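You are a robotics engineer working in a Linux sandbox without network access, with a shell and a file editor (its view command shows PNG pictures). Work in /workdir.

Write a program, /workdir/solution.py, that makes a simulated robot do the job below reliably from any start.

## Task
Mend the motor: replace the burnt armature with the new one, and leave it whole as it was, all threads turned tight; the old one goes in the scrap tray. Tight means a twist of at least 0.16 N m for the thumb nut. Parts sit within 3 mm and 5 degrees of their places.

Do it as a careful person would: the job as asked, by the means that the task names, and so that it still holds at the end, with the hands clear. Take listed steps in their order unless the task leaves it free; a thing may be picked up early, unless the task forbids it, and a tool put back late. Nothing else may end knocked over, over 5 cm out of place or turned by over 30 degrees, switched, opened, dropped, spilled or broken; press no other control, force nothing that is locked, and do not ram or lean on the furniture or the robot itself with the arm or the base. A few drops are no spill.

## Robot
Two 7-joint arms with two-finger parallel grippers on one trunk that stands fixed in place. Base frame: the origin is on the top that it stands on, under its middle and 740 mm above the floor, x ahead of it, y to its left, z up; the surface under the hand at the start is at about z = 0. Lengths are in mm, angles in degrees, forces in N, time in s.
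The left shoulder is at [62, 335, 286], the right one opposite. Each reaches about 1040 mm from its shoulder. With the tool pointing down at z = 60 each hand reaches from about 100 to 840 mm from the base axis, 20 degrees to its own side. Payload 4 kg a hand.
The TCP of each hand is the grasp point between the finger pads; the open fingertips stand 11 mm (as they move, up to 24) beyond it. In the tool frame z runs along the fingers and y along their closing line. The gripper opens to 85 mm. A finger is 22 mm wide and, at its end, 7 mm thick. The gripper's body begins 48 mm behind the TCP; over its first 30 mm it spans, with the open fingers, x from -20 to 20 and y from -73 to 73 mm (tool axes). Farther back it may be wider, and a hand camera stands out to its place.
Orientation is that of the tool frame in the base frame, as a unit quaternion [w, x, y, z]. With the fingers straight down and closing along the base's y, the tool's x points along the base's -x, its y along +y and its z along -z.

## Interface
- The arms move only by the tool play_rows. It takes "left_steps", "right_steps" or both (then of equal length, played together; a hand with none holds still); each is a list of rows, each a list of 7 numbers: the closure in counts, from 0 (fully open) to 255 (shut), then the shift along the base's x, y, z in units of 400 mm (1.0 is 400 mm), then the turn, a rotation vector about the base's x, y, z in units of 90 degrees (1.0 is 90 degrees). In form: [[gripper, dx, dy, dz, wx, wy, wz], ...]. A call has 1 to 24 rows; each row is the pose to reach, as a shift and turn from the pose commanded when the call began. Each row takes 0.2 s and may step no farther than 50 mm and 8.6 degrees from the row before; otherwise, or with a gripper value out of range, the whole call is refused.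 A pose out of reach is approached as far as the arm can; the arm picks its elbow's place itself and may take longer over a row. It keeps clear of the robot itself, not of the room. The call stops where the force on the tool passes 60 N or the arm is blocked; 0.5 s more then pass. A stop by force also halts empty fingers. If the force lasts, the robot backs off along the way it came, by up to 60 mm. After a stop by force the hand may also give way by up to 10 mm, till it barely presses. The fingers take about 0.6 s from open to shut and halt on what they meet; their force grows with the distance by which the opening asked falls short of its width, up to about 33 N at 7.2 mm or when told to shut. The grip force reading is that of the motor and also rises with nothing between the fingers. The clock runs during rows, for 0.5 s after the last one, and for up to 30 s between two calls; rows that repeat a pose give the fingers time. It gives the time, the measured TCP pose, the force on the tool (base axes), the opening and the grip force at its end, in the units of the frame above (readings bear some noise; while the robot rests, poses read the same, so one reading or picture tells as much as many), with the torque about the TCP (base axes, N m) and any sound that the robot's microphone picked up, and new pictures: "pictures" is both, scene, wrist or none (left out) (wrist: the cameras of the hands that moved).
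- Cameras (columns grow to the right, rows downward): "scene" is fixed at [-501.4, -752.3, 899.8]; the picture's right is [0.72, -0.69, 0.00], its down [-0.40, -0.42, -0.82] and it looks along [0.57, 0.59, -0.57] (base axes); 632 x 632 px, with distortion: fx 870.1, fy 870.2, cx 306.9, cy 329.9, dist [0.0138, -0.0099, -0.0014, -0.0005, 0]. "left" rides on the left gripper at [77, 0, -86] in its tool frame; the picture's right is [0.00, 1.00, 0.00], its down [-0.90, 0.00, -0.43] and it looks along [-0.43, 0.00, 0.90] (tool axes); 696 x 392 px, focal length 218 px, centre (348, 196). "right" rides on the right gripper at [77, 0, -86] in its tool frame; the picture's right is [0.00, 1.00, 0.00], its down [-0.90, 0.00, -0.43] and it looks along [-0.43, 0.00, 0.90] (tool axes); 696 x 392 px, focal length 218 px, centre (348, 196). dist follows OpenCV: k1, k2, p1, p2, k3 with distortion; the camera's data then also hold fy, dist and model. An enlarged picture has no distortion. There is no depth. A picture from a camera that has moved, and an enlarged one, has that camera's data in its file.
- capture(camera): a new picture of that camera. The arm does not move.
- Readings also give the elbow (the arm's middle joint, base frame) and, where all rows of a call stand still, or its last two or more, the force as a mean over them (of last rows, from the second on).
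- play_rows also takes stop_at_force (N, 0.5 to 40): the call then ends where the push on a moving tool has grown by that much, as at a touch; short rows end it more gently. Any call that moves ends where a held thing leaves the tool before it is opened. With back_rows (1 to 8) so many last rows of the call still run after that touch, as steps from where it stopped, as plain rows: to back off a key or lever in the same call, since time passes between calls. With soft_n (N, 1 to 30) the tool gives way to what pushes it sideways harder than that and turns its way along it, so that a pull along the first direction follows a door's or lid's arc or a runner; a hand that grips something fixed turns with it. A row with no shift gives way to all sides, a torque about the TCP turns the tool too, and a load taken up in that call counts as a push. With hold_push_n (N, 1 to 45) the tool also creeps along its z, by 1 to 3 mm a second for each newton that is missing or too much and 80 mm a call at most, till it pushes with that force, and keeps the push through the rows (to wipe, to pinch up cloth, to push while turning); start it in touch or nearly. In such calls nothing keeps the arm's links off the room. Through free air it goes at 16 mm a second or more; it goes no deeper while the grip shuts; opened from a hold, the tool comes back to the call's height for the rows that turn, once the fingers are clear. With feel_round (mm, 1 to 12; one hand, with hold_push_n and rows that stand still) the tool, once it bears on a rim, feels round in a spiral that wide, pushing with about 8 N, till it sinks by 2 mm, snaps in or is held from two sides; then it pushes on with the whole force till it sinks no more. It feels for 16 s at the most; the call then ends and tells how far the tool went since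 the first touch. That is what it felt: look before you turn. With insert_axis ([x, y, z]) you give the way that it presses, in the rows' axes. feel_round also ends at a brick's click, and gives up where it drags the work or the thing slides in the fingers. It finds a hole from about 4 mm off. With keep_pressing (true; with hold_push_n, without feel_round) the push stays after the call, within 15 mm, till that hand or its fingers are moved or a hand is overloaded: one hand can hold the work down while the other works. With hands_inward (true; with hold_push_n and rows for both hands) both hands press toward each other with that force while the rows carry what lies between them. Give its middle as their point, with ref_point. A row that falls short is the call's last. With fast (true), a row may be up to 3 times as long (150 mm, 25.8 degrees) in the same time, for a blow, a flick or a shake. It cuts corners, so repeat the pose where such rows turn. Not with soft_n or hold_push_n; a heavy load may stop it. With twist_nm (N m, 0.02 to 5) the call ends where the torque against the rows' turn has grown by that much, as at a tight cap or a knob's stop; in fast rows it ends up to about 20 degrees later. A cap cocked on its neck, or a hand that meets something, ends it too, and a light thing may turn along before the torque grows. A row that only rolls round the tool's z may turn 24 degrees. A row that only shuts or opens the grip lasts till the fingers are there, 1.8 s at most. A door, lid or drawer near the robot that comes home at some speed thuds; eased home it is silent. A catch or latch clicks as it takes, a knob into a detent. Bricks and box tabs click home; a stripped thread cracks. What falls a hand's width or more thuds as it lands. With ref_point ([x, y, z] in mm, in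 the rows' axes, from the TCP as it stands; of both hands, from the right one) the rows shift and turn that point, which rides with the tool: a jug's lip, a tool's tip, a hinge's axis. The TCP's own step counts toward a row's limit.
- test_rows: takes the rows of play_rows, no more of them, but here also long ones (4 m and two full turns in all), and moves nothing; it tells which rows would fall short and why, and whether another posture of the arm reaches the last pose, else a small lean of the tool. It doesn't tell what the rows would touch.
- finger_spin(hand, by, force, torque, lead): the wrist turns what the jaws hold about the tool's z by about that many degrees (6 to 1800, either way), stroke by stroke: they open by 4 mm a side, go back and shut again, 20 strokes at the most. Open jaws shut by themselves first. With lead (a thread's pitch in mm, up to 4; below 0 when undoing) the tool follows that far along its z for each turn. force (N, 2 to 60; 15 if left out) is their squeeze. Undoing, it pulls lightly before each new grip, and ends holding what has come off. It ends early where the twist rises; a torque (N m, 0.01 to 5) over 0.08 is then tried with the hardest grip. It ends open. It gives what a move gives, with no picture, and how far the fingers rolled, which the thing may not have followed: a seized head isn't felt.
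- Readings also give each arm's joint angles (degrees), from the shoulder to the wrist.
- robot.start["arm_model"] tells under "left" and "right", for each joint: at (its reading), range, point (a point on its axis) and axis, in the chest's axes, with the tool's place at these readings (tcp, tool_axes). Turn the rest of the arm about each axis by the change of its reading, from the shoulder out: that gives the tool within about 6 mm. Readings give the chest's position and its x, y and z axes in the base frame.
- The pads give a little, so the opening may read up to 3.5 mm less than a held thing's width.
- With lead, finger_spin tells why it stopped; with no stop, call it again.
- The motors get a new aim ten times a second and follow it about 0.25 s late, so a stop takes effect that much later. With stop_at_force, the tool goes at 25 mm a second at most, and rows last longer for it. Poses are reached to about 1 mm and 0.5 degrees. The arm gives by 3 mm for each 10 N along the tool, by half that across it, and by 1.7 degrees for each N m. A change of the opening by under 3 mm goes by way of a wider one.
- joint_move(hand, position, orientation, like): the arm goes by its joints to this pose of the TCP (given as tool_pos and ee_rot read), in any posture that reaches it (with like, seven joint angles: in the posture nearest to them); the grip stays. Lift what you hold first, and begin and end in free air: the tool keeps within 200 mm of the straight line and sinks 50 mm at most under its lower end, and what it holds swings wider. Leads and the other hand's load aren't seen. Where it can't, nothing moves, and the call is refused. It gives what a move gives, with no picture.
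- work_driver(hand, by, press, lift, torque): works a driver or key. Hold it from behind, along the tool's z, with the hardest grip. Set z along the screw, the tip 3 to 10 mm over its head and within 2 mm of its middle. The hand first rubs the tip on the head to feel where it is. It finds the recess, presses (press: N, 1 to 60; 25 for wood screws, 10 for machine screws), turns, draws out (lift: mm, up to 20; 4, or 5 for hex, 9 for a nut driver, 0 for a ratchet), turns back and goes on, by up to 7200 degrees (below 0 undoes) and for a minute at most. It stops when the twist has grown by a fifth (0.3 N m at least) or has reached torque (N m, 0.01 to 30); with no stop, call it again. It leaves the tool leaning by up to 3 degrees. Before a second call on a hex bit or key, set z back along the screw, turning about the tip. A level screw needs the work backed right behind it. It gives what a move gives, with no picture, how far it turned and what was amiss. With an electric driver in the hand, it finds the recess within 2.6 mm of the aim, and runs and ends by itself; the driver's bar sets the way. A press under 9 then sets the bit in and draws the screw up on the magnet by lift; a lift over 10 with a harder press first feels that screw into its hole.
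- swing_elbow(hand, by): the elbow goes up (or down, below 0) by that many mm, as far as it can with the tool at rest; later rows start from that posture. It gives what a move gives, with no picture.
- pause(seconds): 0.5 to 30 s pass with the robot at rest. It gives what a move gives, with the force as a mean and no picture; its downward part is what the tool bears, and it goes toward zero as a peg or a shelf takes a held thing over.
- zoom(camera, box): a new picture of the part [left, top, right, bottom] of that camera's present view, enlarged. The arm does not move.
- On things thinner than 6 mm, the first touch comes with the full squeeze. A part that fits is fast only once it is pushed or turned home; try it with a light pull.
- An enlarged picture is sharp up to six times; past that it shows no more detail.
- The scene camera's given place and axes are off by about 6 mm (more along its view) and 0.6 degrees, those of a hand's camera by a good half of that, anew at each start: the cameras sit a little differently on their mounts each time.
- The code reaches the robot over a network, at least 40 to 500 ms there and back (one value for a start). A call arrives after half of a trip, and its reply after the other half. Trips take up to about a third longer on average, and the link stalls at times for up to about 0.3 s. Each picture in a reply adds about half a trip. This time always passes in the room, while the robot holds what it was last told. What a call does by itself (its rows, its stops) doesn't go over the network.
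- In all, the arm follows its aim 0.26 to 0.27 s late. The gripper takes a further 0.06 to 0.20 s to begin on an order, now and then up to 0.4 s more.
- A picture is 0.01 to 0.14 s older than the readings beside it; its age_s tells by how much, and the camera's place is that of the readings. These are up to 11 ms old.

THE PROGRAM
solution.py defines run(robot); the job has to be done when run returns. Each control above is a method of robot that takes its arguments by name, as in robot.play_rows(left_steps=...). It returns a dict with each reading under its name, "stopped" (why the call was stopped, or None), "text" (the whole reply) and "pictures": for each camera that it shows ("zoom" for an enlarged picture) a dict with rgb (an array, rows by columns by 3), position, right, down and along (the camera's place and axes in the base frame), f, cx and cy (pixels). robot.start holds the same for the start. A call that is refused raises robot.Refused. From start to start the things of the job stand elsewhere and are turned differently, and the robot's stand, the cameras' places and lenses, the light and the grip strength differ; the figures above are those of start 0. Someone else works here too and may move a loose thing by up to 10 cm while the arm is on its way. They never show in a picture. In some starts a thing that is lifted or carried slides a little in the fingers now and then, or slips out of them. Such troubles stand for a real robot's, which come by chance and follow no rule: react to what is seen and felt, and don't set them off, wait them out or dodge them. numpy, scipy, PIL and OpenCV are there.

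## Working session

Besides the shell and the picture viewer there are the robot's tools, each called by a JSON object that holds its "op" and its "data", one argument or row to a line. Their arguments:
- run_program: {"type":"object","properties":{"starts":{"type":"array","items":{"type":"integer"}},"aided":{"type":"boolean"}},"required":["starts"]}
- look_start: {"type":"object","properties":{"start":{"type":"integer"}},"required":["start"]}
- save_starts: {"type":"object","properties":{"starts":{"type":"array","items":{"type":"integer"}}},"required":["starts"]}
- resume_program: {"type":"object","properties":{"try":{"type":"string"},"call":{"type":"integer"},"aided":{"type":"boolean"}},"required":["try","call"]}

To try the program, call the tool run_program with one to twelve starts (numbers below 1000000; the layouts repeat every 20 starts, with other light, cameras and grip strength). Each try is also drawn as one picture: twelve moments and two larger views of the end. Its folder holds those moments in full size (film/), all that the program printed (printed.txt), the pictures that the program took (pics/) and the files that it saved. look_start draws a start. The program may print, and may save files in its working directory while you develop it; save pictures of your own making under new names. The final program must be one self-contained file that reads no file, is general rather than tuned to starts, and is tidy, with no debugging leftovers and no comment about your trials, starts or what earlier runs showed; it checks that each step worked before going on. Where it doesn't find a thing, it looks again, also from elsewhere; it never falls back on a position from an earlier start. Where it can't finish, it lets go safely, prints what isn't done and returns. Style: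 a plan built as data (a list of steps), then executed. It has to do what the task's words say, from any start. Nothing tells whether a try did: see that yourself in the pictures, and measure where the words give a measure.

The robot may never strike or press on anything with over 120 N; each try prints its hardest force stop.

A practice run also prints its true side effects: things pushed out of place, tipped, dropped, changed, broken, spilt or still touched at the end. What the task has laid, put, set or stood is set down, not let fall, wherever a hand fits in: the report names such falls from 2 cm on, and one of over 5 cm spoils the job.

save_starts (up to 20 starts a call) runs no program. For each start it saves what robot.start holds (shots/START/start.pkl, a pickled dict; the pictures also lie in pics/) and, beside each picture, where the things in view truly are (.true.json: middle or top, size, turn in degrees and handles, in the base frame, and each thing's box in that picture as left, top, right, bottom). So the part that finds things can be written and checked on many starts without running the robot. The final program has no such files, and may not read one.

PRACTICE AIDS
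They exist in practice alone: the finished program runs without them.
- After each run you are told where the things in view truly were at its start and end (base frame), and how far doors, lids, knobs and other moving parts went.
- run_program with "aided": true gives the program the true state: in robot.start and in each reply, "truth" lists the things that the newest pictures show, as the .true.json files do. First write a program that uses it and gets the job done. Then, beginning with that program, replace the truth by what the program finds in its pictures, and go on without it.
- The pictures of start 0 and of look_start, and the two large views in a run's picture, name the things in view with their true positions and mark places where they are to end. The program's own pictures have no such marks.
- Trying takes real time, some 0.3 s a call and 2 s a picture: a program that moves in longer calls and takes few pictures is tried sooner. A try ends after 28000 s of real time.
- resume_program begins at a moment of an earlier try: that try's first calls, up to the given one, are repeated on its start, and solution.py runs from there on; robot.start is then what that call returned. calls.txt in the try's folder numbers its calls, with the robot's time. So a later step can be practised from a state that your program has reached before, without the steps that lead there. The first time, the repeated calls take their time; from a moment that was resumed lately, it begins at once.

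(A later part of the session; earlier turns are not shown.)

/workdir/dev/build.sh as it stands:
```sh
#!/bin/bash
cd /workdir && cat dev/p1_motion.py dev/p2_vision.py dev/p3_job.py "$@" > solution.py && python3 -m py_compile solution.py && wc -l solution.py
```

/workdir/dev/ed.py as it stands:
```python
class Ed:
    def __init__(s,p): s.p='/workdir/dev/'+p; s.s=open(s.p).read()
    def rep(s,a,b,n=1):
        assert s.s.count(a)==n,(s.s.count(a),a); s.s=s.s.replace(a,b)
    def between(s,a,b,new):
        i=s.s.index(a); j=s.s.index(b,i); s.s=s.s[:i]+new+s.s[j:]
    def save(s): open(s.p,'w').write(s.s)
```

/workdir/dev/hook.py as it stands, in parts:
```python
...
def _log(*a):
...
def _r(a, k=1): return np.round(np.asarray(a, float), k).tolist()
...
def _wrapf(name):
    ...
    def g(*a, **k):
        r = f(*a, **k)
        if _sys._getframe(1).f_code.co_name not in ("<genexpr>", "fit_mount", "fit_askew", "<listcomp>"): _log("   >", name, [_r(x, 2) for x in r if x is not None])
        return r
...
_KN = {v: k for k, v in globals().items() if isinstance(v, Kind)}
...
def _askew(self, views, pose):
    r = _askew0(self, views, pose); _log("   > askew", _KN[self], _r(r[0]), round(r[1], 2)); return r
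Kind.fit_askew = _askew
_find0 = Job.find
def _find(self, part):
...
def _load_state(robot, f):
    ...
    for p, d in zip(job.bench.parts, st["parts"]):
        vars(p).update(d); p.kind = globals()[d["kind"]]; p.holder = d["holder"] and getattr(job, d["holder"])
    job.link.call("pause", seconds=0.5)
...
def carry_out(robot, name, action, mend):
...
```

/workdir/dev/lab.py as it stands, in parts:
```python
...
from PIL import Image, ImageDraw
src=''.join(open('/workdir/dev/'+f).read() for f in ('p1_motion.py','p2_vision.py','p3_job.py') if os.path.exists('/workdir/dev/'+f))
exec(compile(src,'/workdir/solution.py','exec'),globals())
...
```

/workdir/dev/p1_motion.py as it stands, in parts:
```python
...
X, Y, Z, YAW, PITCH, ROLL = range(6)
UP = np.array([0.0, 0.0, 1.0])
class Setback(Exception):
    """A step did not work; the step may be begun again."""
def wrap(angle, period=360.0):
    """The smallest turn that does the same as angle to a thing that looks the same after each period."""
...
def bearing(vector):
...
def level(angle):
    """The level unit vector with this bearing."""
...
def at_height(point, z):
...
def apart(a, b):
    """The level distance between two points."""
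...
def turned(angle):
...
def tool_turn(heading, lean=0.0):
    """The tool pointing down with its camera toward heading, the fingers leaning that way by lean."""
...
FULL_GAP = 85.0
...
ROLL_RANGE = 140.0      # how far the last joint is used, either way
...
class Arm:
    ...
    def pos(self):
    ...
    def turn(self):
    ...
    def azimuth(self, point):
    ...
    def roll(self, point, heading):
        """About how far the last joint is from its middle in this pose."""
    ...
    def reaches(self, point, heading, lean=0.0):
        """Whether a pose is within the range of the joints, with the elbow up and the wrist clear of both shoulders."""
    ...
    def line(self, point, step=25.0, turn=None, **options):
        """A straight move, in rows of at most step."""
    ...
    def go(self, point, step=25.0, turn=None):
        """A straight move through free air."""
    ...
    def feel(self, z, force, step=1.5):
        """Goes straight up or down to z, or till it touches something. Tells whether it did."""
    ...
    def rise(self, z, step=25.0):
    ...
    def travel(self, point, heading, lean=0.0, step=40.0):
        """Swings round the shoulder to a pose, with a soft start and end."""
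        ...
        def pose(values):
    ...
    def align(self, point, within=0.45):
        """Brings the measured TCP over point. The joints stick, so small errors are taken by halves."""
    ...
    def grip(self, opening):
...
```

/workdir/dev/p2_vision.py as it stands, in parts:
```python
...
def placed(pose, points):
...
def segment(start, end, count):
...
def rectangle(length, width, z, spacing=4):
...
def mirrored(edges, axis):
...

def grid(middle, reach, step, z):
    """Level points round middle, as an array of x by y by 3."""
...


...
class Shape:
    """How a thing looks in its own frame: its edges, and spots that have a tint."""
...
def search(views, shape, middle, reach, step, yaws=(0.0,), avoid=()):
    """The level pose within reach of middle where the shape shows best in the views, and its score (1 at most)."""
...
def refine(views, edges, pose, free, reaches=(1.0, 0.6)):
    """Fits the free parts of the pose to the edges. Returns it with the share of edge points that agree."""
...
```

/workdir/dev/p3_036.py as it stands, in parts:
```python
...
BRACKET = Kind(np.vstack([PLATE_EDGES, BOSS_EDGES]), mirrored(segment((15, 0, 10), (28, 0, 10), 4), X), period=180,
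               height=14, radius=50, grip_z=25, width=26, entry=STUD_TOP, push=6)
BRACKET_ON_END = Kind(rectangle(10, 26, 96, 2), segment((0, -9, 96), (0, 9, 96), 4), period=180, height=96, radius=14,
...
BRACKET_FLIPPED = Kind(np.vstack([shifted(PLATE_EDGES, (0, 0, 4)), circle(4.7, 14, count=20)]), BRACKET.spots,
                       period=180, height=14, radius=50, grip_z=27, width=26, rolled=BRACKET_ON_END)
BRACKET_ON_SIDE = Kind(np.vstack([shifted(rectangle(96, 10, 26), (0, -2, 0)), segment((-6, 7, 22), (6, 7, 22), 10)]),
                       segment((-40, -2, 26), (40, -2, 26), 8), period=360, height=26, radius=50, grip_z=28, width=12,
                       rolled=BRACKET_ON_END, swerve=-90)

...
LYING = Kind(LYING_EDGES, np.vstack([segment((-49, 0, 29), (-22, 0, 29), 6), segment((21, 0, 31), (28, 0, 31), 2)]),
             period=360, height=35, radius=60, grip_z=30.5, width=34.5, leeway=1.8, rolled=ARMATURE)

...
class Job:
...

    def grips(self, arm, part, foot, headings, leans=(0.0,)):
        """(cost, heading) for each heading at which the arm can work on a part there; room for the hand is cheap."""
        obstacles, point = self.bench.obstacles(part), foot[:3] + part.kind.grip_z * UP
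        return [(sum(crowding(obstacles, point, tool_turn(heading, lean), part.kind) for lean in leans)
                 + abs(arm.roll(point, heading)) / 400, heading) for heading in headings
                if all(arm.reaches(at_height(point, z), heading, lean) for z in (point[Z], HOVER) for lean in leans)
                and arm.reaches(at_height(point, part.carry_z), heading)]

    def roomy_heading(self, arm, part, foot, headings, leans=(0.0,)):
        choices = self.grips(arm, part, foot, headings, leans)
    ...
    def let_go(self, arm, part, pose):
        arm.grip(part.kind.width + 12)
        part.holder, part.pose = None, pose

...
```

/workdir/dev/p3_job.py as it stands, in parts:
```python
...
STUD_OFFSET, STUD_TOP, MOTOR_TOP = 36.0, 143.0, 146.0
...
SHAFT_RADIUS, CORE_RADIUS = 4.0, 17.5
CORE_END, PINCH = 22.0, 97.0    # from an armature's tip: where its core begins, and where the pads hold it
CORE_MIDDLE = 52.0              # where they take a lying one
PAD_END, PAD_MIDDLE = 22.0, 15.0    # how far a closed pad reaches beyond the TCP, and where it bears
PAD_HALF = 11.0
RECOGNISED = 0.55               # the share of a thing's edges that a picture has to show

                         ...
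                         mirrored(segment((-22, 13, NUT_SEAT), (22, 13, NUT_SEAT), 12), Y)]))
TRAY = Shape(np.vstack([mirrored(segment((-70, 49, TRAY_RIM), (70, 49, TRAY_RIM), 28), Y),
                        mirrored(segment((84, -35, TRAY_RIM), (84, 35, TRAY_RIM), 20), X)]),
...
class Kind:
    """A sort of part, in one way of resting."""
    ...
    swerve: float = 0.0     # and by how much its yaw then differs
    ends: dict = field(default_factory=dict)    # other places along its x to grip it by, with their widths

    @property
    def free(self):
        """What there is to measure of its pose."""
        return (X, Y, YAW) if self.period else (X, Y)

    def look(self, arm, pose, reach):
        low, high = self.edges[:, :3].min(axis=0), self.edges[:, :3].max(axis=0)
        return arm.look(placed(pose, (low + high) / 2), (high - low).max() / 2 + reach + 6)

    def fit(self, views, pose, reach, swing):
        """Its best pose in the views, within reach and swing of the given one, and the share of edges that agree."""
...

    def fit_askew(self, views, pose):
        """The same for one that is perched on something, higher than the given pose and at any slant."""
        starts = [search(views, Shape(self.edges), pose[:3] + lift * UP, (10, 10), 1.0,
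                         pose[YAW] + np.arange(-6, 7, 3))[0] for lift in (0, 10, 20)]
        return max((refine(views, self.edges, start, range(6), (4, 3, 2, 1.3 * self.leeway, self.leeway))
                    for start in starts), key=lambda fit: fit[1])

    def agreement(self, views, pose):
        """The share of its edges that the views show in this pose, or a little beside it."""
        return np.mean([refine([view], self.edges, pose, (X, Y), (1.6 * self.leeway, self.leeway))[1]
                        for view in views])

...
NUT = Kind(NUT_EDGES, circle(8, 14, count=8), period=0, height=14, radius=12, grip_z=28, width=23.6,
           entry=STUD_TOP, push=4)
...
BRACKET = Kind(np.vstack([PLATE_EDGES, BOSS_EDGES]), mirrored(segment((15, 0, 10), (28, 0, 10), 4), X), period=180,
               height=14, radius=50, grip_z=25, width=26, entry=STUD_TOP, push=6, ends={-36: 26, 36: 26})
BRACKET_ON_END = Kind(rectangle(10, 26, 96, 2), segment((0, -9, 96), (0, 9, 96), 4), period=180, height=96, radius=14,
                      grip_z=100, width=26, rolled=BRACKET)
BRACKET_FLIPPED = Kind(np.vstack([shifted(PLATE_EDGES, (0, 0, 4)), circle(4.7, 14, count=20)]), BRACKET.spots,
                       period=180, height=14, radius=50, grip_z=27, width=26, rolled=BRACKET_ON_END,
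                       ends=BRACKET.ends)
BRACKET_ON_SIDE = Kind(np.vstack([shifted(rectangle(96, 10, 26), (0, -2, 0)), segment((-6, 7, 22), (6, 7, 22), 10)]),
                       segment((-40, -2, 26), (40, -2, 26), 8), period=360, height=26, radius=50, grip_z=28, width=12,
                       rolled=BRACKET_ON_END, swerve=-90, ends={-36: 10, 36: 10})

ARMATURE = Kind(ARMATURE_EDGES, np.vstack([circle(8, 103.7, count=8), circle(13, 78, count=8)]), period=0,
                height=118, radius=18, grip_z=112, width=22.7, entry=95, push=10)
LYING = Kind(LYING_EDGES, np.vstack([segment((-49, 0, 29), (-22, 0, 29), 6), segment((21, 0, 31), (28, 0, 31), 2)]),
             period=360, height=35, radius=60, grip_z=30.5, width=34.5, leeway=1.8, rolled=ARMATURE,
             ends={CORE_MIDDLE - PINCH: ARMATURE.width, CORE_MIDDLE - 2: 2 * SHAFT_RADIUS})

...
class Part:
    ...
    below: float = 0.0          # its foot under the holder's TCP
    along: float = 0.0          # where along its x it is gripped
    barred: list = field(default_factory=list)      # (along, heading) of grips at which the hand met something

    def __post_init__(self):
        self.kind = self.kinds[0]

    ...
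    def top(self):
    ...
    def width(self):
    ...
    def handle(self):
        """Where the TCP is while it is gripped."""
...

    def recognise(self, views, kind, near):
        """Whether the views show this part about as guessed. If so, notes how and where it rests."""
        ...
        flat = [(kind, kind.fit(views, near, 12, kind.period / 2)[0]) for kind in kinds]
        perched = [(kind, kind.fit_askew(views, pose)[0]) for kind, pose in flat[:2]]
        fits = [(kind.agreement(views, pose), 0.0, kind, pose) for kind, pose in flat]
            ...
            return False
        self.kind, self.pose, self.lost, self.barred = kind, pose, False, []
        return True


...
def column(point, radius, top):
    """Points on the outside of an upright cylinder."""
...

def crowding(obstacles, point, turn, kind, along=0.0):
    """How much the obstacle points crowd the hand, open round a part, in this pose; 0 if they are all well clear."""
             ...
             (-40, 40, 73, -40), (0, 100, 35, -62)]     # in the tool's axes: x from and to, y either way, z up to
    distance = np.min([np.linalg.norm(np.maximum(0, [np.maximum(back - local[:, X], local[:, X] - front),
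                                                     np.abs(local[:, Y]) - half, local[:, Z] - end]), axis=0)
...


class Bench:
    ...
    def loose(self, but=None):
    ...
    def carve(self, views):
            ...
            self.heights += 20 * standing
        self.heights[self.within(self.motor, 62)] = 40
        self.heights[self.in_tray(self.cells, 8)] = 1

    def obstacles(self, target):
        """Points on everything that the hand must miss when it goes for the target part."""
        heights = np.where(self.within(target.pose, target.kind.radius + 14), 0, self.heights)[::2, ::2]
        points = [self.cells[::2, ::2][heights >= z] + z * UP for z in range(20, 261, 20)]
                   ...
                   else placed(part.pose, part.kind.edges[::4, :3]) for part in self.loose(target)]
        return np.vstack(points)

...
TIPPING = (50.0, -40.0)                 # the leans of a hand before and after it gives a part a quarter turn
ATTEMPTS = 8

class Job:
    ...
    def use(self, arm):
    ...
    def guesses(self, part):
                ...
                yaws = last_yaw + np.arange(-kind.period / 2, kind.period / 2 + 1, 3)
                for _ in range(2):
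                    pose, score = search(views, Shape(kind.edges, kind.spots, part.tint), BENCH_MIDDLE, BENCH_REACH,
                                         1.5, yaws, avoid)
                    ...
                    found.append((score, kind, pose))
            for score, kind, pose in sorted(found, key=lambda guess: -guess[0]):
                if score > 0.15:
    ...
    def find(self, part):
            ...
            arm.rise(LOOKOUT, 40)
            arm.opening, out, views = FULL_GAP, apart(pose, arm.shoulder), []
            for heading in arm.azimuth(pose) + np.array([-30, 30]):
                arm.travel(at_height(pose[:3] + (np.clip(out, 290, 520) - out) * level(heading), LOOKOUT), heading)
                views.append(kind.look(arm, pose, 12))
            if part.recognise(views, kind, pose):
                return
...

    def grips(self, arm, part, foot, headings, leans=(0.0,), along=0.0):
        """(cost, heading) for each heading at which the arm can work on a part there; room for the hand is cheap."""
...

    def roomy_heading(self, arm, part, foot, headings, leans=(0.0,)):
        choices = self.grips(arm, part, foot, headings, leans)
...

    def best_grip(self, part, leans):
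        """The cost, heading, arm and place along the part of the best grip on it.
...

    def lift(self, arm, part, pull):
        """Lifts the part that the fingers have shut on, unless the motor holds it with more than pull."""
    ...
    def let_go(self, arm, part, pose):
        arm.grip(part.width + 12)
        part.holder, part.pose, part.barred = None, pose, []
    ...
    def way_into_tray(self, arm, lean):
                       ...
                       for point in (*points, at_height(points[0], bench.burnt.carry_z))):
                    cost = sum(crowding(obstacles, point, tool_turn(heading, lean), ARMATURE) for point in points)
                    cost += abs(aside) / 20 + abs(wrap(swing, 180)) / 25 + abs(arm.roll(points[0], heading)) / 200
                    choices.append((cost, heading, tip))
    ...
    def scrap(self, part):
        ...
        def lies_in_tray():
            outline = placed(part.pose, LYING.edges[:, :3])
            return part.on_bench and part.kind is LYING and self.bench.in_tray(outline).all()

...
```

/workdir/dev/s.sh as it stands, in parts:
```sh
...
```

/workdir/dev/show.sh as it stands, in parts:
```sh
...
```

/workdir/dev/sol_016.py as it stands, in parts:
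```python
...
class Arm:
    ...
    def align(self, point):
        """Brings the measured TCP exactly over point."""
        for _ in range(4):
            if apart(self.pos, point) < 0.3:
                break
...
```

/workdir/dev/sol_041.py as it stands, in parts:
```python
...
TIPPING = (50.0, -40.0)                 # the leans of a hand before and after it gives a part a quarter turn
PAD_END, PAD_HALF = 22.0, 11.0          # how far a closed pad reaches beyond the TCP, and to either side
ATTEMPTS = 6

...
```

View /tmp/o.png

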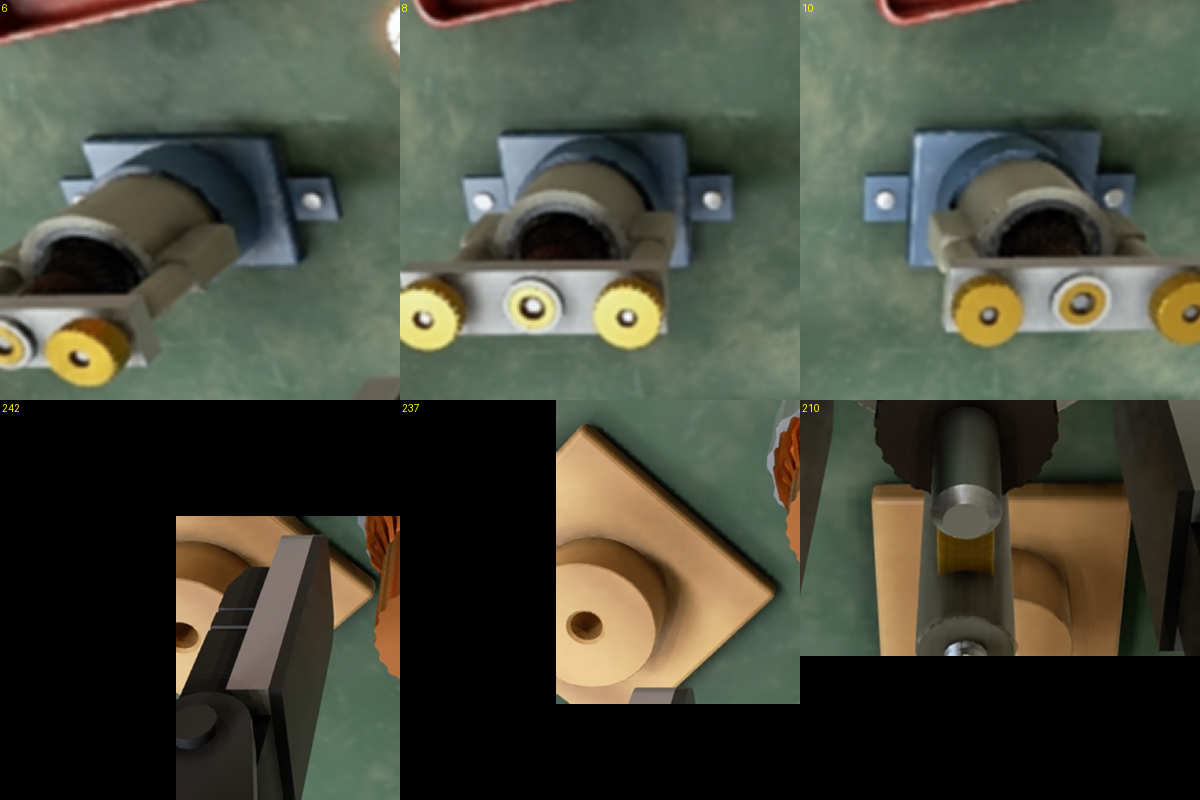

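```bash
cd /workdir; cat > /tmp/e.py <<'EOF'
import sys; sys.path.insert(0,'/workdir/dev')
from ed import Ed
e=Ed('p3_job.py')
e.rep('''    ends: dict = field(default_factory=dict)    # other places along its x to grip it by, with their widths
''','')
e.rep(", push=6, ends={-36: 26, 36: 26})",", push=6)")
e.rep('''rolled=BRACKET_ON_END,
                       ends=BRACKET.ends)''','rolled=BRACKET_ON_END)')
e.rep("swerve=-90, ends={-36: 10, 36: 10})","swerve=-90)")
e.rep('''rolled=ARMATURE,
             ends={CORE_MIDDLE - PINCH: ARMATURE.width, CORE_MIDDLE - 2: 2 * SHAFT_RADIUS})''','rolled=ARMATURE)')
e.between("    along: float = 0.0 ","\n    def __post_init__",'''    barred: list = field(default_factory=list)      # (place, heading) of a hand that got nowhere with it
''')
e.between("    @property\n    def width(self):","    @property\n    def askew",'''    @property
    def outline(self):
        return placed(self.pose, self.kind.edges[:, :3])

''')
e.between("    @property\n    def handle(self):","    def recognise",'''    def is_barred(self, point, heading):
        return self.on_bench and any(apart(point, place) < 8 and abs(wrap(heading - way, 180)) < 40
                                     for place, way in self.barred)

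''')
e.rep("self.kind, self.pose, self.lost, self.barred = kind, pose, False, []","self.kind, self.pose, self.lost = kind, pose, False")
e.rep("kind.fit_askew(views, pose)[0])","kind.fit_askew(views, pose))")
e.between("    def fit_askew","    def agreement",'''    def fit_askew(self, views, pose):
        """Its best pose if it is perched on something, higher than the given pose and at any slant."""
        fits = []
        for lift, pitch in ((0, 0), (10, 0), (20, 0), (8, -15), (8, 15)):
            start, _ = search(views, Shape(pitched(self.edges, pitch)), pose[:3] + lift * UP, (12, 12), 1.0,
                              pose[YAW] + np.arange(-9, 10, 3))
            start[PITCH] = pitch
            fits.append(refine(views, self.edges, start, range(6), (4, 3, 2, 1.3 * self.leeway, self.leeway)))
        return max(fits, key=lambda fit: fit[1])[0]

''')
e.between("def crowding(","    distance = np.min(",'''def crowding(obstacles, point, turn, opening, depth):
    """How much the obstacle points crowd a hand that needs depth before and behind its pads; 0 if all are clear."""
    local = turn.inv().apply(obstacles[np.linalg.norm(obstacles - point, axis=1) < 330] - point)
    pad = opening / 2
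    boxes = [(-depth, depth, pad + 10, 24), (-20, 20, pad + 20, 6), (-20, 20, pad + 34, -8),
             (-40, 40, 73, -40), (0, 100, 35, -62)]     # in the tool's axes: x from and to, y either way, z up to
''')
e.rep('''    def look(self, arm, pose, reach):
''','''    @property
    def opening(self):
        """That of fingers that come down round it."""
        return self.width + 16

    def look(self, arm, pose, reach):
''')
e.rep('''        self.heights[self.within(self.motor, 62)] = 40
        self.heights[self.in_tray(self.cells, 8)] = 1
''','''        self.heights[self.within(self.motor, 62) | self.in_tray(self.cells, 8)] = 1
''')
e.between('''        heights = np.where(self.within(target.pose''','''        return np.vstack(points)''','''        cells = self.cells[::2, ::2]
        heights = self.heights[::2, ::2] * (KDTree(target.outline[:, :2]).query(cells[..., :2])[0] > 20)
        points = [cells[heights >= z] + z * UP for z in range(20, 261, 20)]
        points += [column((0, 0), 55, 400), placed(self.tray, TRAY.edges[:, :3]),
                   column(self.motor, 30, 96), placed(self.motor, MOTOR_BASE[:, :3])]
        points += [column(nut.home, 10, STUD_TOP) for nut in self.nuts]
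        points += [column(part.pose, CORE_RADIUS, part.top[Z]) if part.kind is ARMATURE else part.outline[::4]
                   for part in self.loose(target)]
''')
e.rep('''TRAY = Shape(np.vstack([mirrored(segment((-70''','''MOTOR_BASE = np.vstack([rectangle(92, 66, 12, 10), rectangle(136, 24, 6, 16)])
TRAY = Shape(np.vstack([mirrored(segment((-70''')
e.rep("                for _ in range(2):\n                    pose, score = search(","                for _ in range(4):\n                    pose, score = search(")
e.rep("key=lambda guess: -guess[0]):","key=lambda guess: -guess[0])[:8]:")
e.between("            arm.opening, out, views = FULL_GAP","                views.append(kind.look(arm, pose, 12))",'''            arm.opening, out, views = FULL_GAP, apart(pose, arm.shoulder), []
            back = out * np.cos(np.radians(30)) - np.sqrt(np.clip(out, 290, 520) ** 2 - (out / 2) ** 2)
            for heading in arm.azimuth(pose) + np.array([-30, 30]):
                arm.travel(at_height(pose[:3] - back * level(heading), LOOKOUT), heading)
''')
e.between("    def grips(self","    def roomy_heading",'''    def grips(self, arm, part, foot, headings, leans=(0.0,)):
        """(cost, heading) for each heading at which the arm can work on a part there; room for the hand is cheap."""
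        obstacles, kind, point = self.bench.obstacles(part), part.kind, foot[:3] + part.kind.grip_z * UP
        return [(sum(crowding(obstacles, point, tool_turn(heading, lean), kind.opening, kind.radius) for lean in leans)
                 + abs(arm.roll(point, heading)) / 400, heading) for heading in headings
                if all(arm.reaches(at_height(point, z), heading, lean) for z in (point[Z], HOVER) for lean in leans)
                and arm.reaches(at_height(point, part.carry_z), heading) and not part.is_barred(point, heading)]

''')
e.between("    def best_grip(self","    def lift(self",'''    def best_grip(self, part, leans=(0.0,)):
        """The cost, heading and arm of the best grip on a part. What is in the motor is gripped across the studs."""
        headings = part.pose[YAW] + np.arange(0, 360, 15 if part.on_bench and not part.kind.period else 180)
        choices = [(np.inf, None, None)]
        for arm in (self.right, self.left):
            for cost, heading in self.grips(arm, part, part.pose, headings, leans):
                if part.kind is BRACKET:
                    cost += 2 * (abs(arm.roll(part.home, heading + part.home[YAW] - part.pose[YAW])) > ROLL_RANGE)
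                if arm is self.left:
                    cost += 1000 if part is self.bench.burnt else 1
                choices.append((cost, heading, arm))
        return min(choices, key=lambda choice: choice[0])

    def best_push(self, part):
        """The arm, heading, start and end of the push on a part that leaves most room, to the hand and to the part."""
        obstacles, outline = self.bench.obstacles(part), part.outline
        footprint, middle, choices = KDTree(obstacles[:, :2]), at_height(outline.mean(axis=0), PAD_END + 5), []
        for way in range(0, 360, 15):
            local = turned(-way).apply(outline - middle)
            path = middle + np.outer(local[np.abs(local[:, Y]) < 18, X].min() + np.array([-18, 10, PUSH]), level(way))
            room = [footprint.query((outline + shift * level(way))[:, :2])[0].min() for shift in range(10, PUSH, 10)]
            for arm, heading in product((self.right, self.left), way + np.arange(0, 360, 90)):
                if (all(arm.reaches(at_height(point, z), heading) for point in path for z in (point[Z], HOVER))
                        and not part.is_barred(path[0], heading)):
                    cost = sum(crowding(obstacles, point, tool_turn(heading), 0, PAD_HALF) for point in path)
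                    cost += (arm is self.left) - 3 * np.log(1 + np.minimum(room, 40)).sum()
                    choices.append((cost, arm, heading, path[0], path[-1]))
        if not choices:
            raise Setback(f"the {part.name} is out of reach")
        return min(choices, key=lambda choice: choice[0])[1:]

    def push_clear(self, part):
        """Slides a part along the bench with shut fingertips."""
        arm, heading, start, end = self.best_push(part)
        self.use(arm).rise(HOVER)
        arm.opening = 0
        arm.travel(at_height(start, HOVER), heading)
        arm.align(start, 1.5)
        part.barred.append((start, heading))
        part.lost = True
        if arm.feel(start[Z], 5.0, 4.0):
            arm.go(arm.aim + 2 * UP)
        if arm.pos[Z] - PAD_END < part.top[Z] - 3:
            arm.line(at_height(end, arm.aim[Z]), 4, stop_at_force=10.0)
            arm.go(arm.aim - 4 * level(bearing(end - start)))
        arm.rise(HOVER, 10)

    def approach(self, part, leans=(0.0,)):
        """Brings the better placed hand over a part, square to it. Returns its arm."""
        _, heading, arm = self.best_grip(part, leans)
        if not arm:
            raise Setback(f"the {part.name} is out of reach")
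        self.use(arm).rise(HOVER)
        arm.opening = part.kind.opening
        arm.travel(at_height(part.pose, HOVER), heading)
        self.sight(arm, part, 12)
        twist = wrap(part.pose[YAW] - arm.heading, 180) if part.kind.period else 0.0
        arm.go(at_height(part.pose, HOVER), turn=turned(twist) * arm.aim_turn)
        return arm

    def descend(self, arm, part, z):
        if arm.feel(z, 6.0, 4.0):
            part.barred.append((part.pose, arm.heading))
            raise Setback(f"the hand met something at the {part.name}")

    def shut_on(self, arm, part):
        arm.grip(0)
        if abs(arm.gap - part.kind.width) > 3:
            part.barred.append((part.pose, arm.heading))
            part.lost = True
            raise Setback(f"the fingers closed to {arm.gap:.0f} mm on the {part.name}")

    def reach_round(self, part):
        """Brings open fingers down round a part, looking as they go. Returns their arm."""
        arm = self.approach(part)
        self.descend(arm, part, part.top[Z] + 32)
        arm.align(part.pose[:3], 1.5)
        self.sight(arm, part, 4)
        self.descend(arm, part, part.pose[Z] + part.kind.grip_z)
        self.sight(arm, part, 4)
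        arm.align(part.pose[:3])
        arm.grip(part.kind.width + 4)
        return arm

    def take(self, part):
        """Grips a part where it rests, and lifts it. Returns the arm that holds it."""
        if part.kind is NUT:
            self.unscrew(part)
        if not part.holder:
            if part.on_bench and (part.askew or self.best_grip(part)[0] == np.inf):
                self.push_clear(part)
                raise Setback(f"the {part.name} had to be pushed clear first")
            arm = self.reach_round(part)
            self.shut_on(arm, part)
            if not self.lift(arm, part, 15.0):
                raise Setback(f"the {part.name} sticks in the motor")
        return part.holder

''')
e.rep("arm.grip(part.width + 12)","arm.grip(part.kind.width + 12)")
e.rep('''                    cost = sum(crowding(obstacles, point, tool_turn(heading, lean), ARMATURE) for point in points)
''','''                    cost = sum(crowding(obstacles, point, tool_turn(heading, lean), ARMATURE.opening, ARMATURE.radius)
                               for point in points)
''')
e.rep('''            outline = placed(part.pose, LYING.edges[:, :3])
            return part.on_bench and part.kind is LYING and self.bench.in_tray(outline).all()''','''            return part.on_bench and part.kind is LYING and self.bench.in_tray(part.outline).all()''')
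e.rep("ATTEMPTS = 8","PUSH = 55                               # how far a part that lies against something is pushed\nATTEMPTS = 12")
e.rep('''PAD_END, PAD_MIDDLE = 22.0, 15.0    # how far a closed pad reaches beyond the TCP, and where it bears
PAD_HALF = 11.0
''','''PAD_END, PAD_HALF = 22.0, 11.0  # how far a closed pad reaches beyond the TCP, and to either side
''')
e.save()
e=Ed('p2_vision.py')
e.rep('''def grid(middle''','''def pitched(edges, angle):
    return Rotation.from_euler("y", angle, degrees=True).apply(edges.reshape(-1, 3)).reshape(-1, 6)


def grid(middle''')
e.save()
e=Ed('hook.py')
e.rep('''_log("   > askew", _KN[self], _r(r[0]), round(r[1], 2))''','''_log("   > askew", _KN[self], _r(r))''')
e.rep('''_find0 = Job.find''','''_agree0 = Kind.agreement
def _agree(self, views, pose):
    r = _agree0(self, views, pose); _log("   > agree", _KN[self], _r(pose), round(r, 2)); return r
Kind.agreement = _agree
_push0 = Job.best_push
def _push(self, part):
    r = _push0(self, part); _log("   push", r[0].side, r[1], _r(r[2]), _r(r[3])); return r
Job.best_push = _push
_find0 = Job.find''')
e.rep('"fit_askew", "<listcomp>"','"fit_askew", "fit", "agreement", "<listcomp>"')
e.rep('''vars(p).update(d); p.kind''','''vars(p).update(d); p.barred = []; p.kind''')
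e.save()
EOF
python3 /tmp/e.py; grep -n "PAD_MIDDLE" dev/p3_job.py; ls runs/043_start115/*.pkl runs/043_start110/*.pkl runs/043_start113/*.pkl | xargs -n1 basename | tr '\n' ' '; grep -n "SLIP\|found" runs/043_start113/log.txt
```

```text
state_10.pkl state_105.pkl state_152.pkl state_159.pkl state_209.pkl state_214.pkl state_222.pkl state_23.pkl state_273.pkl state_35.pkl state_47.pkl state_813.pkl state_98.pkl views.pkl state_10.pkl state_112.pkl state_119.pkl state_139.pkl state_144.pkl state_152.pkl state_183.pkl state_23.pkl state_299.pkl state_324.pkl state_349.pkl state_35.pkl state_390.pkl state_446.pkl state_47.pkl state_481.pkl state_72.pkl state_80.pkl views.pkl state_10.pkl state_101.pkl state_128.pkl state_136.pkl state_169.pkl state_173.pkl state_181.pkl state_23.pkl state_235.pkl state_35.pkl state_391.pkl state_458.pkl state_47.pkl state_75.pkl views.pkl 372:  47  127.3    found new armature ARMATURE [131.1, -37.1, 0.0, 0.0, 0.0, 0.0]
1218: 144  449.4    found new armature ARMATURE [130.7, -36.7, 0.0, 0.0, 0.0, 0.0]
1569: 183  530.0    found burnt armature LYING [281.1, 88.1, 4.0, 353.5, 0.0, 0.0]
1672: 194  551.2 ## SLIP ('new armature', np.False_) [132.5, -36.8, 274.0]
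1843: 213  601.9    found new armature LYING [157.1, 29.6, 0.0, 249.2, 0.0, 0.0]
2441: 274  743.0    found new armature ARMATURE [348.7, -303.4, 0.0, 94.9, 0.0, 0.0]
3587: 402 1035.6 ## SLIP ('second nut', np.False_) [303.1, -114.1, 190.0]
3776: 422 1081.2    found second nut NUT [306.7, -113.5, 0.0, 89.8, 0.0, 0.0]
```

```bash
cd /workdir; sed -n '/^ *19[4-7] /p' runs/043_start113/calls.txt; grep -n "SLIP" runs/043_start115/log.txt; sed -n '/^ *\(24[4-9]\|391\) /p' runs/043_start115/calls.txt;  sed -n '/^ *\(28[3-4]\) /p' runs/043_start110/calls.txt; sed -n '/^ *\(217\) /p' runs/036_start75/calls.txt; head -3 runs/036_start75/calls.txt
```

```text
194 551.2 s play_rows
195 555.3 s play_rows
196 557.4 s pause
197 557.9 s capture
629:  75  235.2 ## SLIP ('first nut', np.True_) [201.1, 5.1, 190.0]
1040: 122  399.0 ## SLIP ('second nut', np.True_) [200.2, 76.1, 174.6]
1288: 149  452.2 ## SLIP ('end bracket', np.True_) [204.6, 58.8, 187.0]
1733: 195  544.0 ## SLIP ('burnt armature', np.True_) [199.5, 39.7, 194.7]
2227: 247  626.4 ## SLIP ('new armature', np.False_) [295.4, -89.2, 274.0]
244 606.6 s play_rows
245 606.8 s zoom
246 609.8 s play_rows
247 610.0 s zoom
248 612.8 s play_rows
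249 613.0 s zoom
391 877.3 s zoom
283 710.0 s zoom
284 713.1 s play_rows
217 553.1 s play_rows
1 1.1 s play_rows
2 9.3 s joint_move
3 10.4 s play_rows
```

```bash
cd /workdir; awk '$2>=903 && $2<=905' runs/043_start115/calls.txt; awk '$2>=626 && $2<=637' runs/043_start115/calls.txt; awk '$2>=730 && $2<=733' runs/043_start110/calls.txt;  awk '$2>=557 && $2<=561' runs/043_start113/calls.txt
cat > dev/t_res.py <<'EOF'

_CASES = {  # time: state, lost parts, first step, step to stop at
 553.1: ("036_start75/state_193", ["new"], "put the new armature in", "put the end bracket on"),
 732.3: ("043_start110/state_273", ["new"], "put the new armature in", "put the end bracket on"),
 904.2: ("043_start115/state_391", [], "put the end bracket on", "set the first nut on its stud"),
 557.9: ("043_start113/state_183", ["new"], "put the new armature in", "put the end bracket on"),
}
def run(robot):
    t = robot.start["time"]; _RES = _CASES[min(_CASES, key=lambda k: abs(k - t))]
    job = _load_state(robot, "/workdir/runs/%s.pkl" % _RES[0]); b = job.bench
    for a in (job.left, job.right): a.aim, a.aim_turn, a.opening = a.pos, a.turn, a.gap
    for p in b.parts:
        if any(n in p.name for n in _RES[1]): p.lost = True
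    b.heights[b.within(b.motor, 62)] = 1
    plan = job.plan(); names = [p[0] for p in plan]
    carry_out(robot, "recover", job.recover, job.back_off)
    for name, step, *arguments in plan[names.index(_RES[2]):names.index(_RES[3])]:
        print(name, carry_out(robot, name, partial(step, *arguments), job.recover))
EOF
dev/build.sh dev/hook.py dev/t_res.py
```

```text
405 904.2 s play_rows
406 904.4 s zoom
259 626.4 s play_rows
260 628.7 s play_rows
261 630.4 s pause
262 630.5 s capture
263 630.8 s capture
264 632.2 s play_rows
265 633.0 s play_rows
266 635.6 s play_rows
267 635.8 s zoom
295 730.9 s play_rows
296 732.3 s play_rows
196 557.4 s pause
197 557.9 s capture
198 558.5 s capture
199 560.3 s play_rows
1505 solution.py
```

{"op": "resume_program", "data": {
  "try": "043_start115",
  "call": 405,
  "aided": true
}}

```text
start 115: the program ran to its end; ended at 1201 s after 138 calls; force stops 0; side effects: none; picture: runs/044_start115/film.png
truly, at the start (base frame, mm): new armature middle [307.0, -123.0, 59.0], turned -29.0 degrees; end bracket middle [200.0, 40.0, 129.0], turned -90.0 degrees; thumb nut middle [200.0, 76.0, 139.0], turned -90.0 degrees; thumb nut middle [200.0, 4.0, 139.0], turned -90.0 degrees; burnt armature middle [200.0, 40.0, 75.0], turned -90.0 degrees; scrap tray top [349.0, 30.0, 4.0], turned -168.0 degrees; motor leaflet middle [554.0, -64.0, 133.0], turned -92.0 degrees; drill motor middle [350.0, 405.0, 53.0], turned 90.0 degrees; planet carrier middle [270.0, 365.0, 28.0], turned 140.0 degrees; wooden armature block middle [210.0, -115.0, 14.0], turned -90.0 degrees; scrap tray middle [349.0, 30.0, 14.0], turned -168.0 degrees; planet carrier middle [190.0, 365.0, 28.0], turned 115.0 degrees; wooden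 parts board middle [270.0, 405.0, 28.0], turned -90.0 degrees; output spindle middle [190.0, 445.0, 43.0], turned 90.0 degrees; thrust washer middle [270.0, 445.0, 27.0], turned 90.0 degrees
truly, at the end (base frame, mm): new armature middle [200.0, 40.0, 75.0], turned 138.0 degrees; end bracket middle [199.0, 40.0, 129.0], turned -90.0 degrees; thumb nut middle [341.0, -250.0, 7.0], turned -43.0 degrees; thumb nut middle [326.0, 165.0, 7.0], turned -89.0 degrees; burnt armature middle [359.0, 24.0, 21.0], turned 1.0 degrees; scrap tray top [352.0, 31.0, 4.0], turned -168.0 degrees; scrap tray middle [352.0, 31.0, 14.0], turned -168.0 degrees; wooden armature block middle [210.0, -115.0, 14.0], turned -90.0 degrees; drill motor middle [350.0, 405.0, 53.0], turned 90.0 degrees; gearbox leaflet middle [548.0, 580.0, 133.0], turned -90.0 degrees; planet carrier middle [190.0, 365.0, 28.0], turned 115.0 degrees; planet carrier middle [270.0, 365.0, 28.0], turned 140.0 degrees; motor leaflet middle [554.0, -64.0, 133.0], turned -92.0 degrees; thrust washer middle [270.0, 445.0, 27.0], turned 90.0 degrees; wooden parts board middle [270.0, 405.0, 28.0], turned -90.0 degrees; output spindle middle [190.0, 445.0, 43.0], turned 90.0 degrees
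put the end bracket on: the hand met something at the end bracket
put the end bracket on: the end bracket had to be pushed clear first
put the end bracket on True
```

{"op": "resume_program", "data": {
  "try": "043_start110",
  "call": 296,
  "aided": true
}}

```text
start 110: the program ran to its end; ended at 1159 s after 173 calls; force stops 0; side effects: none; picture: runs/045_start110/film.png
truly, at the start (base frame, mm): new armature middle [264.0, -124.0, 59.0], turned 1.0 degrees; end bracket middle [200.0, -60.0, 129.0], turned -90.0 degrees; thumb nut middle [200.0, -24.0, 139.0], turned -90.0 degrees; thumb nut middle [200.0, -96.0, 139.0], turned -90.0 degrees; burnt armature middle [200.0, -60.0, 75.0], turned -90.0 degrees; scrap tray top [226.0, 106.0, 4.0], turned -81.0 degrees; motor leaflet middle [490.0, -88.0, 133.0], turned -102.0 degrees; wooden armature block middle [210.0, -215.0, 14.0], turned -90.0 degrees; drill motor middle [350.0, 305.0, 53.0], turned 90.0 degrees
truly, at the end (base frame, mm): new armature middle [200.0, -60.0, 75.0], turned 157.0 degrees; end bracket middle [319.0, -40.0, 7.0], turned -49.0 degrees; thumb nut middle [350.0, 95.0, 7.0], turned -4.0 degrees; thumb nut middle [351.0, 136.0, 7.0], turned 147.0 degrees; burnt armature middle [237.0, 105.0, 21.0], turned -82.0 degrees; scrap tray top [226.0, 106.0, 4.0], turned -81.0 degrees; scrap tray middle [226.0, 106.0, 14.0], turned -81.0 degrees; wooden armature block middle [202.0, -228.0, 14.0], turned -89.0 degrees; motor leaflet middle [491.0, -88.0, 133.0], turned -102.0 degrees; gearbox leaflet middle [549.0, 480.0, 133.0], turned -90.0 degrees; drill motor middle [350.0, 305.0, 53.0], turned 90.0 degrees; planet carrier middle [190.0, 265.0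, 28.0], turned 115.0 degrees; planet carrier middle [270.0, 265.0, 28.0], turned 140.0 degrees; thrust washer middle [270.0, 345.0, 27.0], turned 90.0 degrees; wooden parts board middle [270.0, 305.0, 28.0], turned -90.0 degrees; output spindle middle [190.0, 345.0, 43.0], turned 90.0 degrees
put the new armature in: the new armature had to be pushed clear first
put the new armature in: the hand met something at the new armature
put the new armature in: the new armature had to be pushed clear first
put the new armature in True
```

{"op": "resume_program", "data": {
  "try": "036_start75",
  "call": 217,
  "aided": true
}}

```text
start 75: the program crashed; ended at 603 s after 17 calls; force stops 0; side effects: none; picture: runs/046_start75/film.png
truly, at the start (base frame, mm): new armature middle [307.0, -123.0, 59.0], turned -29.0 degrees; end bracket middle [200.0, 40.0, 129.0], turned -90.0 degrees; thumb nut middle [200.0, 76.0, 139.0], turned -90.0 degrees; thumb nut middle [200.0, 4.0, 139.0], turned -90.0 degrees; burnt armature middle [200.0, 40.0, 75.0], turned -90.0 degrees; scrap tray top [349.0, 30.0, 4.0], turned -168.0 degrees; motor leaflet middle [554.0, -65.0, 133.0], turned -92.0 degrees; scrap tray middle [349.0, 30.0, 14.0], turned -168.0 degrees; wooden armature block middle [210.0, -115.0, 14.0], turned -90.0 degrees; drill motor middle [350.0, 405.0, 53.0], turned 90.0 degrees; planet carrier middle [270.0, 365.0, 28.0], turned 140.0 degrees
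truly, at the end (base frame, mm): new armature middle [284.0, -39.0, 17.0], turned 12.0 degrees; end bracket middle [235.0, 185.0, 7.0], turned -109.0 degrees; thumb nut middle [341.0, -250.0, 7.0], turned 2.0 degrees; thumb nut middle [326.0, 165.0, 7.0], turned -87.0 degrees; burnt armature middle [363.0, 25.0, 21.0], turned -179.0 degrees; scrap tray top [349.0, 30.0, 4.0], turned -168.0 degrees; scrap tray middle [349.0, 30.0, 14.0], turned -168.0 degrees; wooden armature block middle [210.0, -115.0, 14.0], turned -90.0 degrees; motor leaflet middle [554.0, -65.0, 133.0], turned -92.0 degrees; drill motor middle [350.0, 405.0, 53.0], turned 90.0 degrees; gearbox leaflet middle [549.0, 580.0, 133.0], turned -90.0 degrees; planet carrier middle [270.0, 365.0, 28.0], turned 140.0 degrees; thrust washer middle [270.0, 445.0, 27.0], turned 90.0 degrees; wooden parts board middle [270.0, 405.0, 28.0], turned -90.0 degrees; output spindle middle [190.0, 445.0, 43.0], turned 90.0 degrees; planet carrier middle [190.0, 365.0, 28.0], turned 115.0 degrees
Traceback (most recent call last):
  File "solution.py", line 1505, in run
    print(name, carry_out(robot, name, partial(step, *arguments), job.recover))
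                ~~~~~~~~~^^^^^^^^^^^^^^^^^^^^^^^^^^^^^^^^^^^^^^^^^^^^^^^^^^^^^
  File "solution.py", line 1483, in carry_out
    return _carry0(robot, name, action, mend)
  File "solution.py", line 1383, in carry_out
    action()
    ~~~~~~^^
  File "solution.py", line 1440, in g
    try: return f(self, *a, **k)
                ~^^^^^^^^^^^^^^^
  File "solution.py", line 1169, in seat
    self.roll_over(part)
    ~~~~~~~~~~~~~~^^^^^^
  File "solution.py", line 1440, in g
    try: return f(self, *a, **k)
                ~^^^^^^^^^^^^^^^
  File "solution.py", line 1139, in roll_over
    if part.askew or self.best_grip(part, TIPPING)[0] > 2:
                     ~~~~~~~~~~~~~~^^^^^^^^^^^^^^^
  File "solution.py", line 1440, in g
    try: return f(self, *a, **k)
                ~^^^^^^^^^^^^^^^
  File "solution.py", line 994, in best_grip
    for cost, heading in self.grips(arm, part, part.pose, headings, leans):
                         ~~~~~~~~~~^^^^^^^^^^^^^^^^^^^^^^^^^^^^^^^^^^^^^^^
  File "solution.py", line 977, in grips
    obstacles, kind, point = self.bench.obstacles(part), part.kind, foot[:3] + part.kind.grip_z * UP
                             ~~~~~~~~~~~~~~~~~~~~^^^^^^
  File "solution.py", line 801, in obstacles
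    column(self.motor, 30, 96), placed(self.motor, MOTOR_BASE[:, :3])]
                                ~~~~~~^^^^^^^^^^^^^^^^^^^^^^^^^^^^^^^
  File "solution.py", line 303, in placed
    return attitude(pose).apply(points) + pose[:3]
           ~~~~~~~~^^^^^^
  File "solution.py", line 299, in attitude
    return Rotation.from_euler("ZYX", pose[YAW:], degrees=True)
           ~~~~~~~~~~~~~~~~~~~^^^^^^^^^^^^^^^^^^^^^^^^^^^^^^^^^
  File "scipy/spatial/transform/_rotation.pyx", line 1428, in scipy.spatial.transform._rotation.Rotation.from_euler
  File "scipy/spatial/transform/_rotation.pyx", line 541, in scipy.spatial.transform._rotation._format_angles
ValueError: Expected `angles` to be at most 2-dimensional with width equal to number of axes specified, got (1,) for shape
```

{"op": "resume_program", "data": {
  "try": "043_start113",
  "call": 197,
  "aided": true
}}

```text
start 113: the program ran to its end; ended at 2984 s after 896 calls; force stops 0; side effects: none; picture: runs/047_start113/film.png
truly, at the start (base frame, mm): new armature middle [131.0, -37.0, 59.0], turned 41.0 degrees; end bracket middle [200.0, -60.0, 129.0], turned -90.0 degrees; thumb nut middle [200.0, -24.0, 139.0], turned -90.0 degrees; thumb nut middle [200.0, -96.0, 139.0], turned -90.0 degrees; burnt armature middle [200.0, -60.0, 75.0], turned -90.0 degrees; scrap tray top [280.0, 85.0, 4.0], turned -97.0 degrees; motor leaflet middle [565.0, 25.0, 133.0], turned -92.0 degrees; drill motor middle [350.0, 305.0, 53.0], turned 90.0 degrees; scrap tray middle [280.0, 85.0, 14.0], turned -97.0 degrees; wooden armature block middle [210.0, -215.0, 14.0], turned -90.0 degrees; planet carrier middle [270.0, 265.0, 28.0], turned 140.0 degrees
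truly, at the end (base frame, mm): new armature middle [354.0, 230.0, 25.0], turned -164.0 degrees; end bracket middle [345.0, -61.0, 7.0], turned -137.0 degrees; thumb nut middle [350.0, -203.0, 7.0], turned 29.0 degrees; thumb nut middle [341.0, -150.0, 7.0], turned 138.0 degrees; burnt armature middle [274.0, 89.0, 21.0], turned -96.0 degrees; scrap tray top [280.0, 85.0, 4.0], turned -97.0 degrees; wooden armature block middle [210.0, -215.0, 14.0], turned -90.0 degrees; gearbox leaflet middle [549.0, 480.0, 133.0], turned -90.0 degrees; scrap tray middle [280.0, 85.0, 14.0], turned -97.0 degrees; drill motor middle [348.0, 312.0, 53.0], turned 92.0 degrees; thrust washer middle [267.0, 349.0, 27.0], turned 92.0 degrees; motor leaflet middle [565.0, 25.0, 133.0], turned -92.0 degrees; planet carrier middle [270.0, 270.0, 28.0], turned 142.0 degrees; wooden parts board middle [268.0, 310.0, 28.0], turned -88.0 degrees; ring gear middle [335.0, 605.0, 22.0], turned 90.0 degrees; output spindle middle [188.0, 346.0, 43.0], turned 92.0 degrees
put the new armature in: the new armature did not stay as it was put
put the new armature in: the hand met something at the new armature
put the new armature in: the new armature had to be pushed clear first
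put the new armature in: the new armature has slipped out of the fingers
put the new armature in: the hand met something at the new armature
put the new armature in: the new armature had to be pushed clear first
put the new armature in: the new armature is not to be seen
put the new armature in: the new armature is not to be seen
put the new armature in: the new armature is not to be seen
put the new armature in: the new armature is not to be seen
put the new armature in: the new armature is not to be seen
put the new armature in: the new armature is not to be seen
put the new armature in False
```

```bash
cd /workdir; grep "found\|push \|== roll" runs/044_start115/log.txt;  dev/s.sh 047_start113 0 175 "new arm" | grep -v "refine\|askew\|agree\|> search\|best_grip\|descend" | cut -c1-130 | awk '/ T new|found|push|!!|== /' | head -120
```

```text
   2  906.3 == roll_over ['end bracket']
  12  929.0 == roll_over ['end bracket']
  12  929.0 == best_push ['end bracket']
  12  929.0    push right 375 [255.0, 110.8, 27.0] [273.9, 40.3, 27.0]
  36 1008.2    found end bracket BRACKET_ON_SIDE [274.1, 14.5, 0.0, -50.1, 0.0, 0.0]
  36 1008.2 == roll_over ['end bracket']
  74 1089.8    found end bracket BRACKET_ON_END [329.3, -150.4, 0.0, 3.9, 0.0, 0.0]
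  74 1089.8 == roll_over ['end bracket']
 113 1163.5    found end bracket BRACKET [289.9, -105.5, 0.0, 113.8, 0.0, 0.0]
 1 559.6 T new armature [159, 37, 17] -20.0 90
 1 559.6 == recover []
 2 560.9 == find ['new armature']
 19 616.5 found new armature LYING [157.7, 30.1, 0, -110.6, 0, 0]
 19 616.5 == seat ['new armature']
 19 616.5 == roll_over ['new armature']
 28 636.9 T new armature [158, 37, 17] -20.0 90
 28 636.9 == shut_on ['right', 'new armature']
 29 638.5 T new armature [160, 37, 17] -21.0 90
 29 638.5 == lift ['right', 'new armature', '']
 30 640.9 T new armature [161, 37, 180] -21.0 90
 30 640.9 == lay_aside ['new armature']
 30 640.9 == roomy_heading ['right', 'new armature', '', '', '']
 31 646.8 T new armature [341, -211, 178] -170.0 90
 32 648.3 T new armature [343, -224, 178] -176.0 90
 33 648.3 T new armature [343, -223, 178] -176.0 90
 34 650.5 T new armature [350, -313, 178] -176.0 91
 34 650.5 == set_down ['new armature', '']
 35 652.7 T new armature [349, -311, 36] -176.0 90
 36 656.4 T new armature [350, -312, 17] -176.0 90
 37 658.0 T new armature [349, -312, 17] -175.0 90
 44 676.0 == shut_on ['right', 'new armature']
 46 679.5 T new armature [349, -312, 99] -176.0 90
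 47 683.7 T new armature [350, -305, 109] -125.0 0
 48 689.0 T new armature [350, -306, 59] -125.0 0
 49 690.4 T new armature [346, -286, 56] -126.0 20
 50 692.3 T new armature [338, -253, 17] -166.0 90
 51 695.0 == find ['new armature']
 68 750.7 found new armature LYING [340, -259.8, 0, -76.4, 0, 0]
 68 750.7 !! roll_over Setback('the new armature did not stay as it was put')
 68 750.7 == recover []
 68 750.7 == seat ['new armature']
 68 750.7 == roll_over ['new armature']
 77 771.4 == shut_on ['right', 'new armature']
 78 772.8 T new armature [338, -253, 17] -167.0 90
 78 772.8 == lift ['right', 'new armature', '']
 79 775.3 T new armature [338, -253, 180] -167.0 90
 79 775.3 == lay_aside ['new armature']
 79 775.3 == roomy_heading ['right', 'new armature', '', '', '']
 80 776.6 T new armature [296, -221, 179] -169.0 90
 82 779.1 T new armature [278, -132, 181] -169.0 90
 82 779.1 == set_down ['new armature', '']
 83 781.2 T new armature [279, -134, 37] -169.0 90
 84 785.3 T new armature [280, -133, 17] -169.0 90
 85 786.8 T new armature [275, -134, 17] -169.0 90
 92 802.0 == recover []
 93 805.0 == seat ['new armature']
 93 805.0 == roll_over ['new armature']
 93 805.0 == push_clear ['new armature']
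 93 805.0 == best_push ['new armature']
 93 805.0 push right 360 [273.9, -59.4, 27] [273.9, -132.4, 27]
 97 825.2 T new armature [281, -190, 17] -153.0 90
 98 826.3 T new armature [281, -190, 17] -152.0 90
 99 830.6 !! take Setback('the new armature had to be pushed clear first')
 99 830.6 == recover []
 100 832.2 == find ['new armature']
 117 883.9 found new armature LYING [284.8, -196.3, 0, -62.8, 0, 0]
 117 883.9 == seat ['new armature']
 117 883.9 == roll_over ['new armature']
 134 918.8 == shut_on ['left', 'new armature']
 135 920.2 == lift ['left', 'new armature', '']
 136 922.5 T new armature [292, -218, 17] -150.0 90
 136 922.5 !! lift Setback('the new armature has slipped out of the fingers')
 136 922.5 == recover []
 137 924.1 == find ['new armature']
 156 984.6 found new armature LYING [296.7, -223.5, 0, -60.2, 0, 0]
 156 984.6 == seat ['new armature']
 156 984.6 == roll_over ['new armature']
 173 1021.2 == shut_on ['left', 'new armature']
 174 1022.8 T new armature [292, -218, 17] -149.0 90
 174 1022.8 == lift ['left', 'new armature', '']
 175 1025.2 T new armature [291, -218, 179] -149.0 90
 175 1025.2 == lay_aside ['new armature']
 175 1025.2 == roomy_heading ['left', 'new armature', '', '', '']
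```

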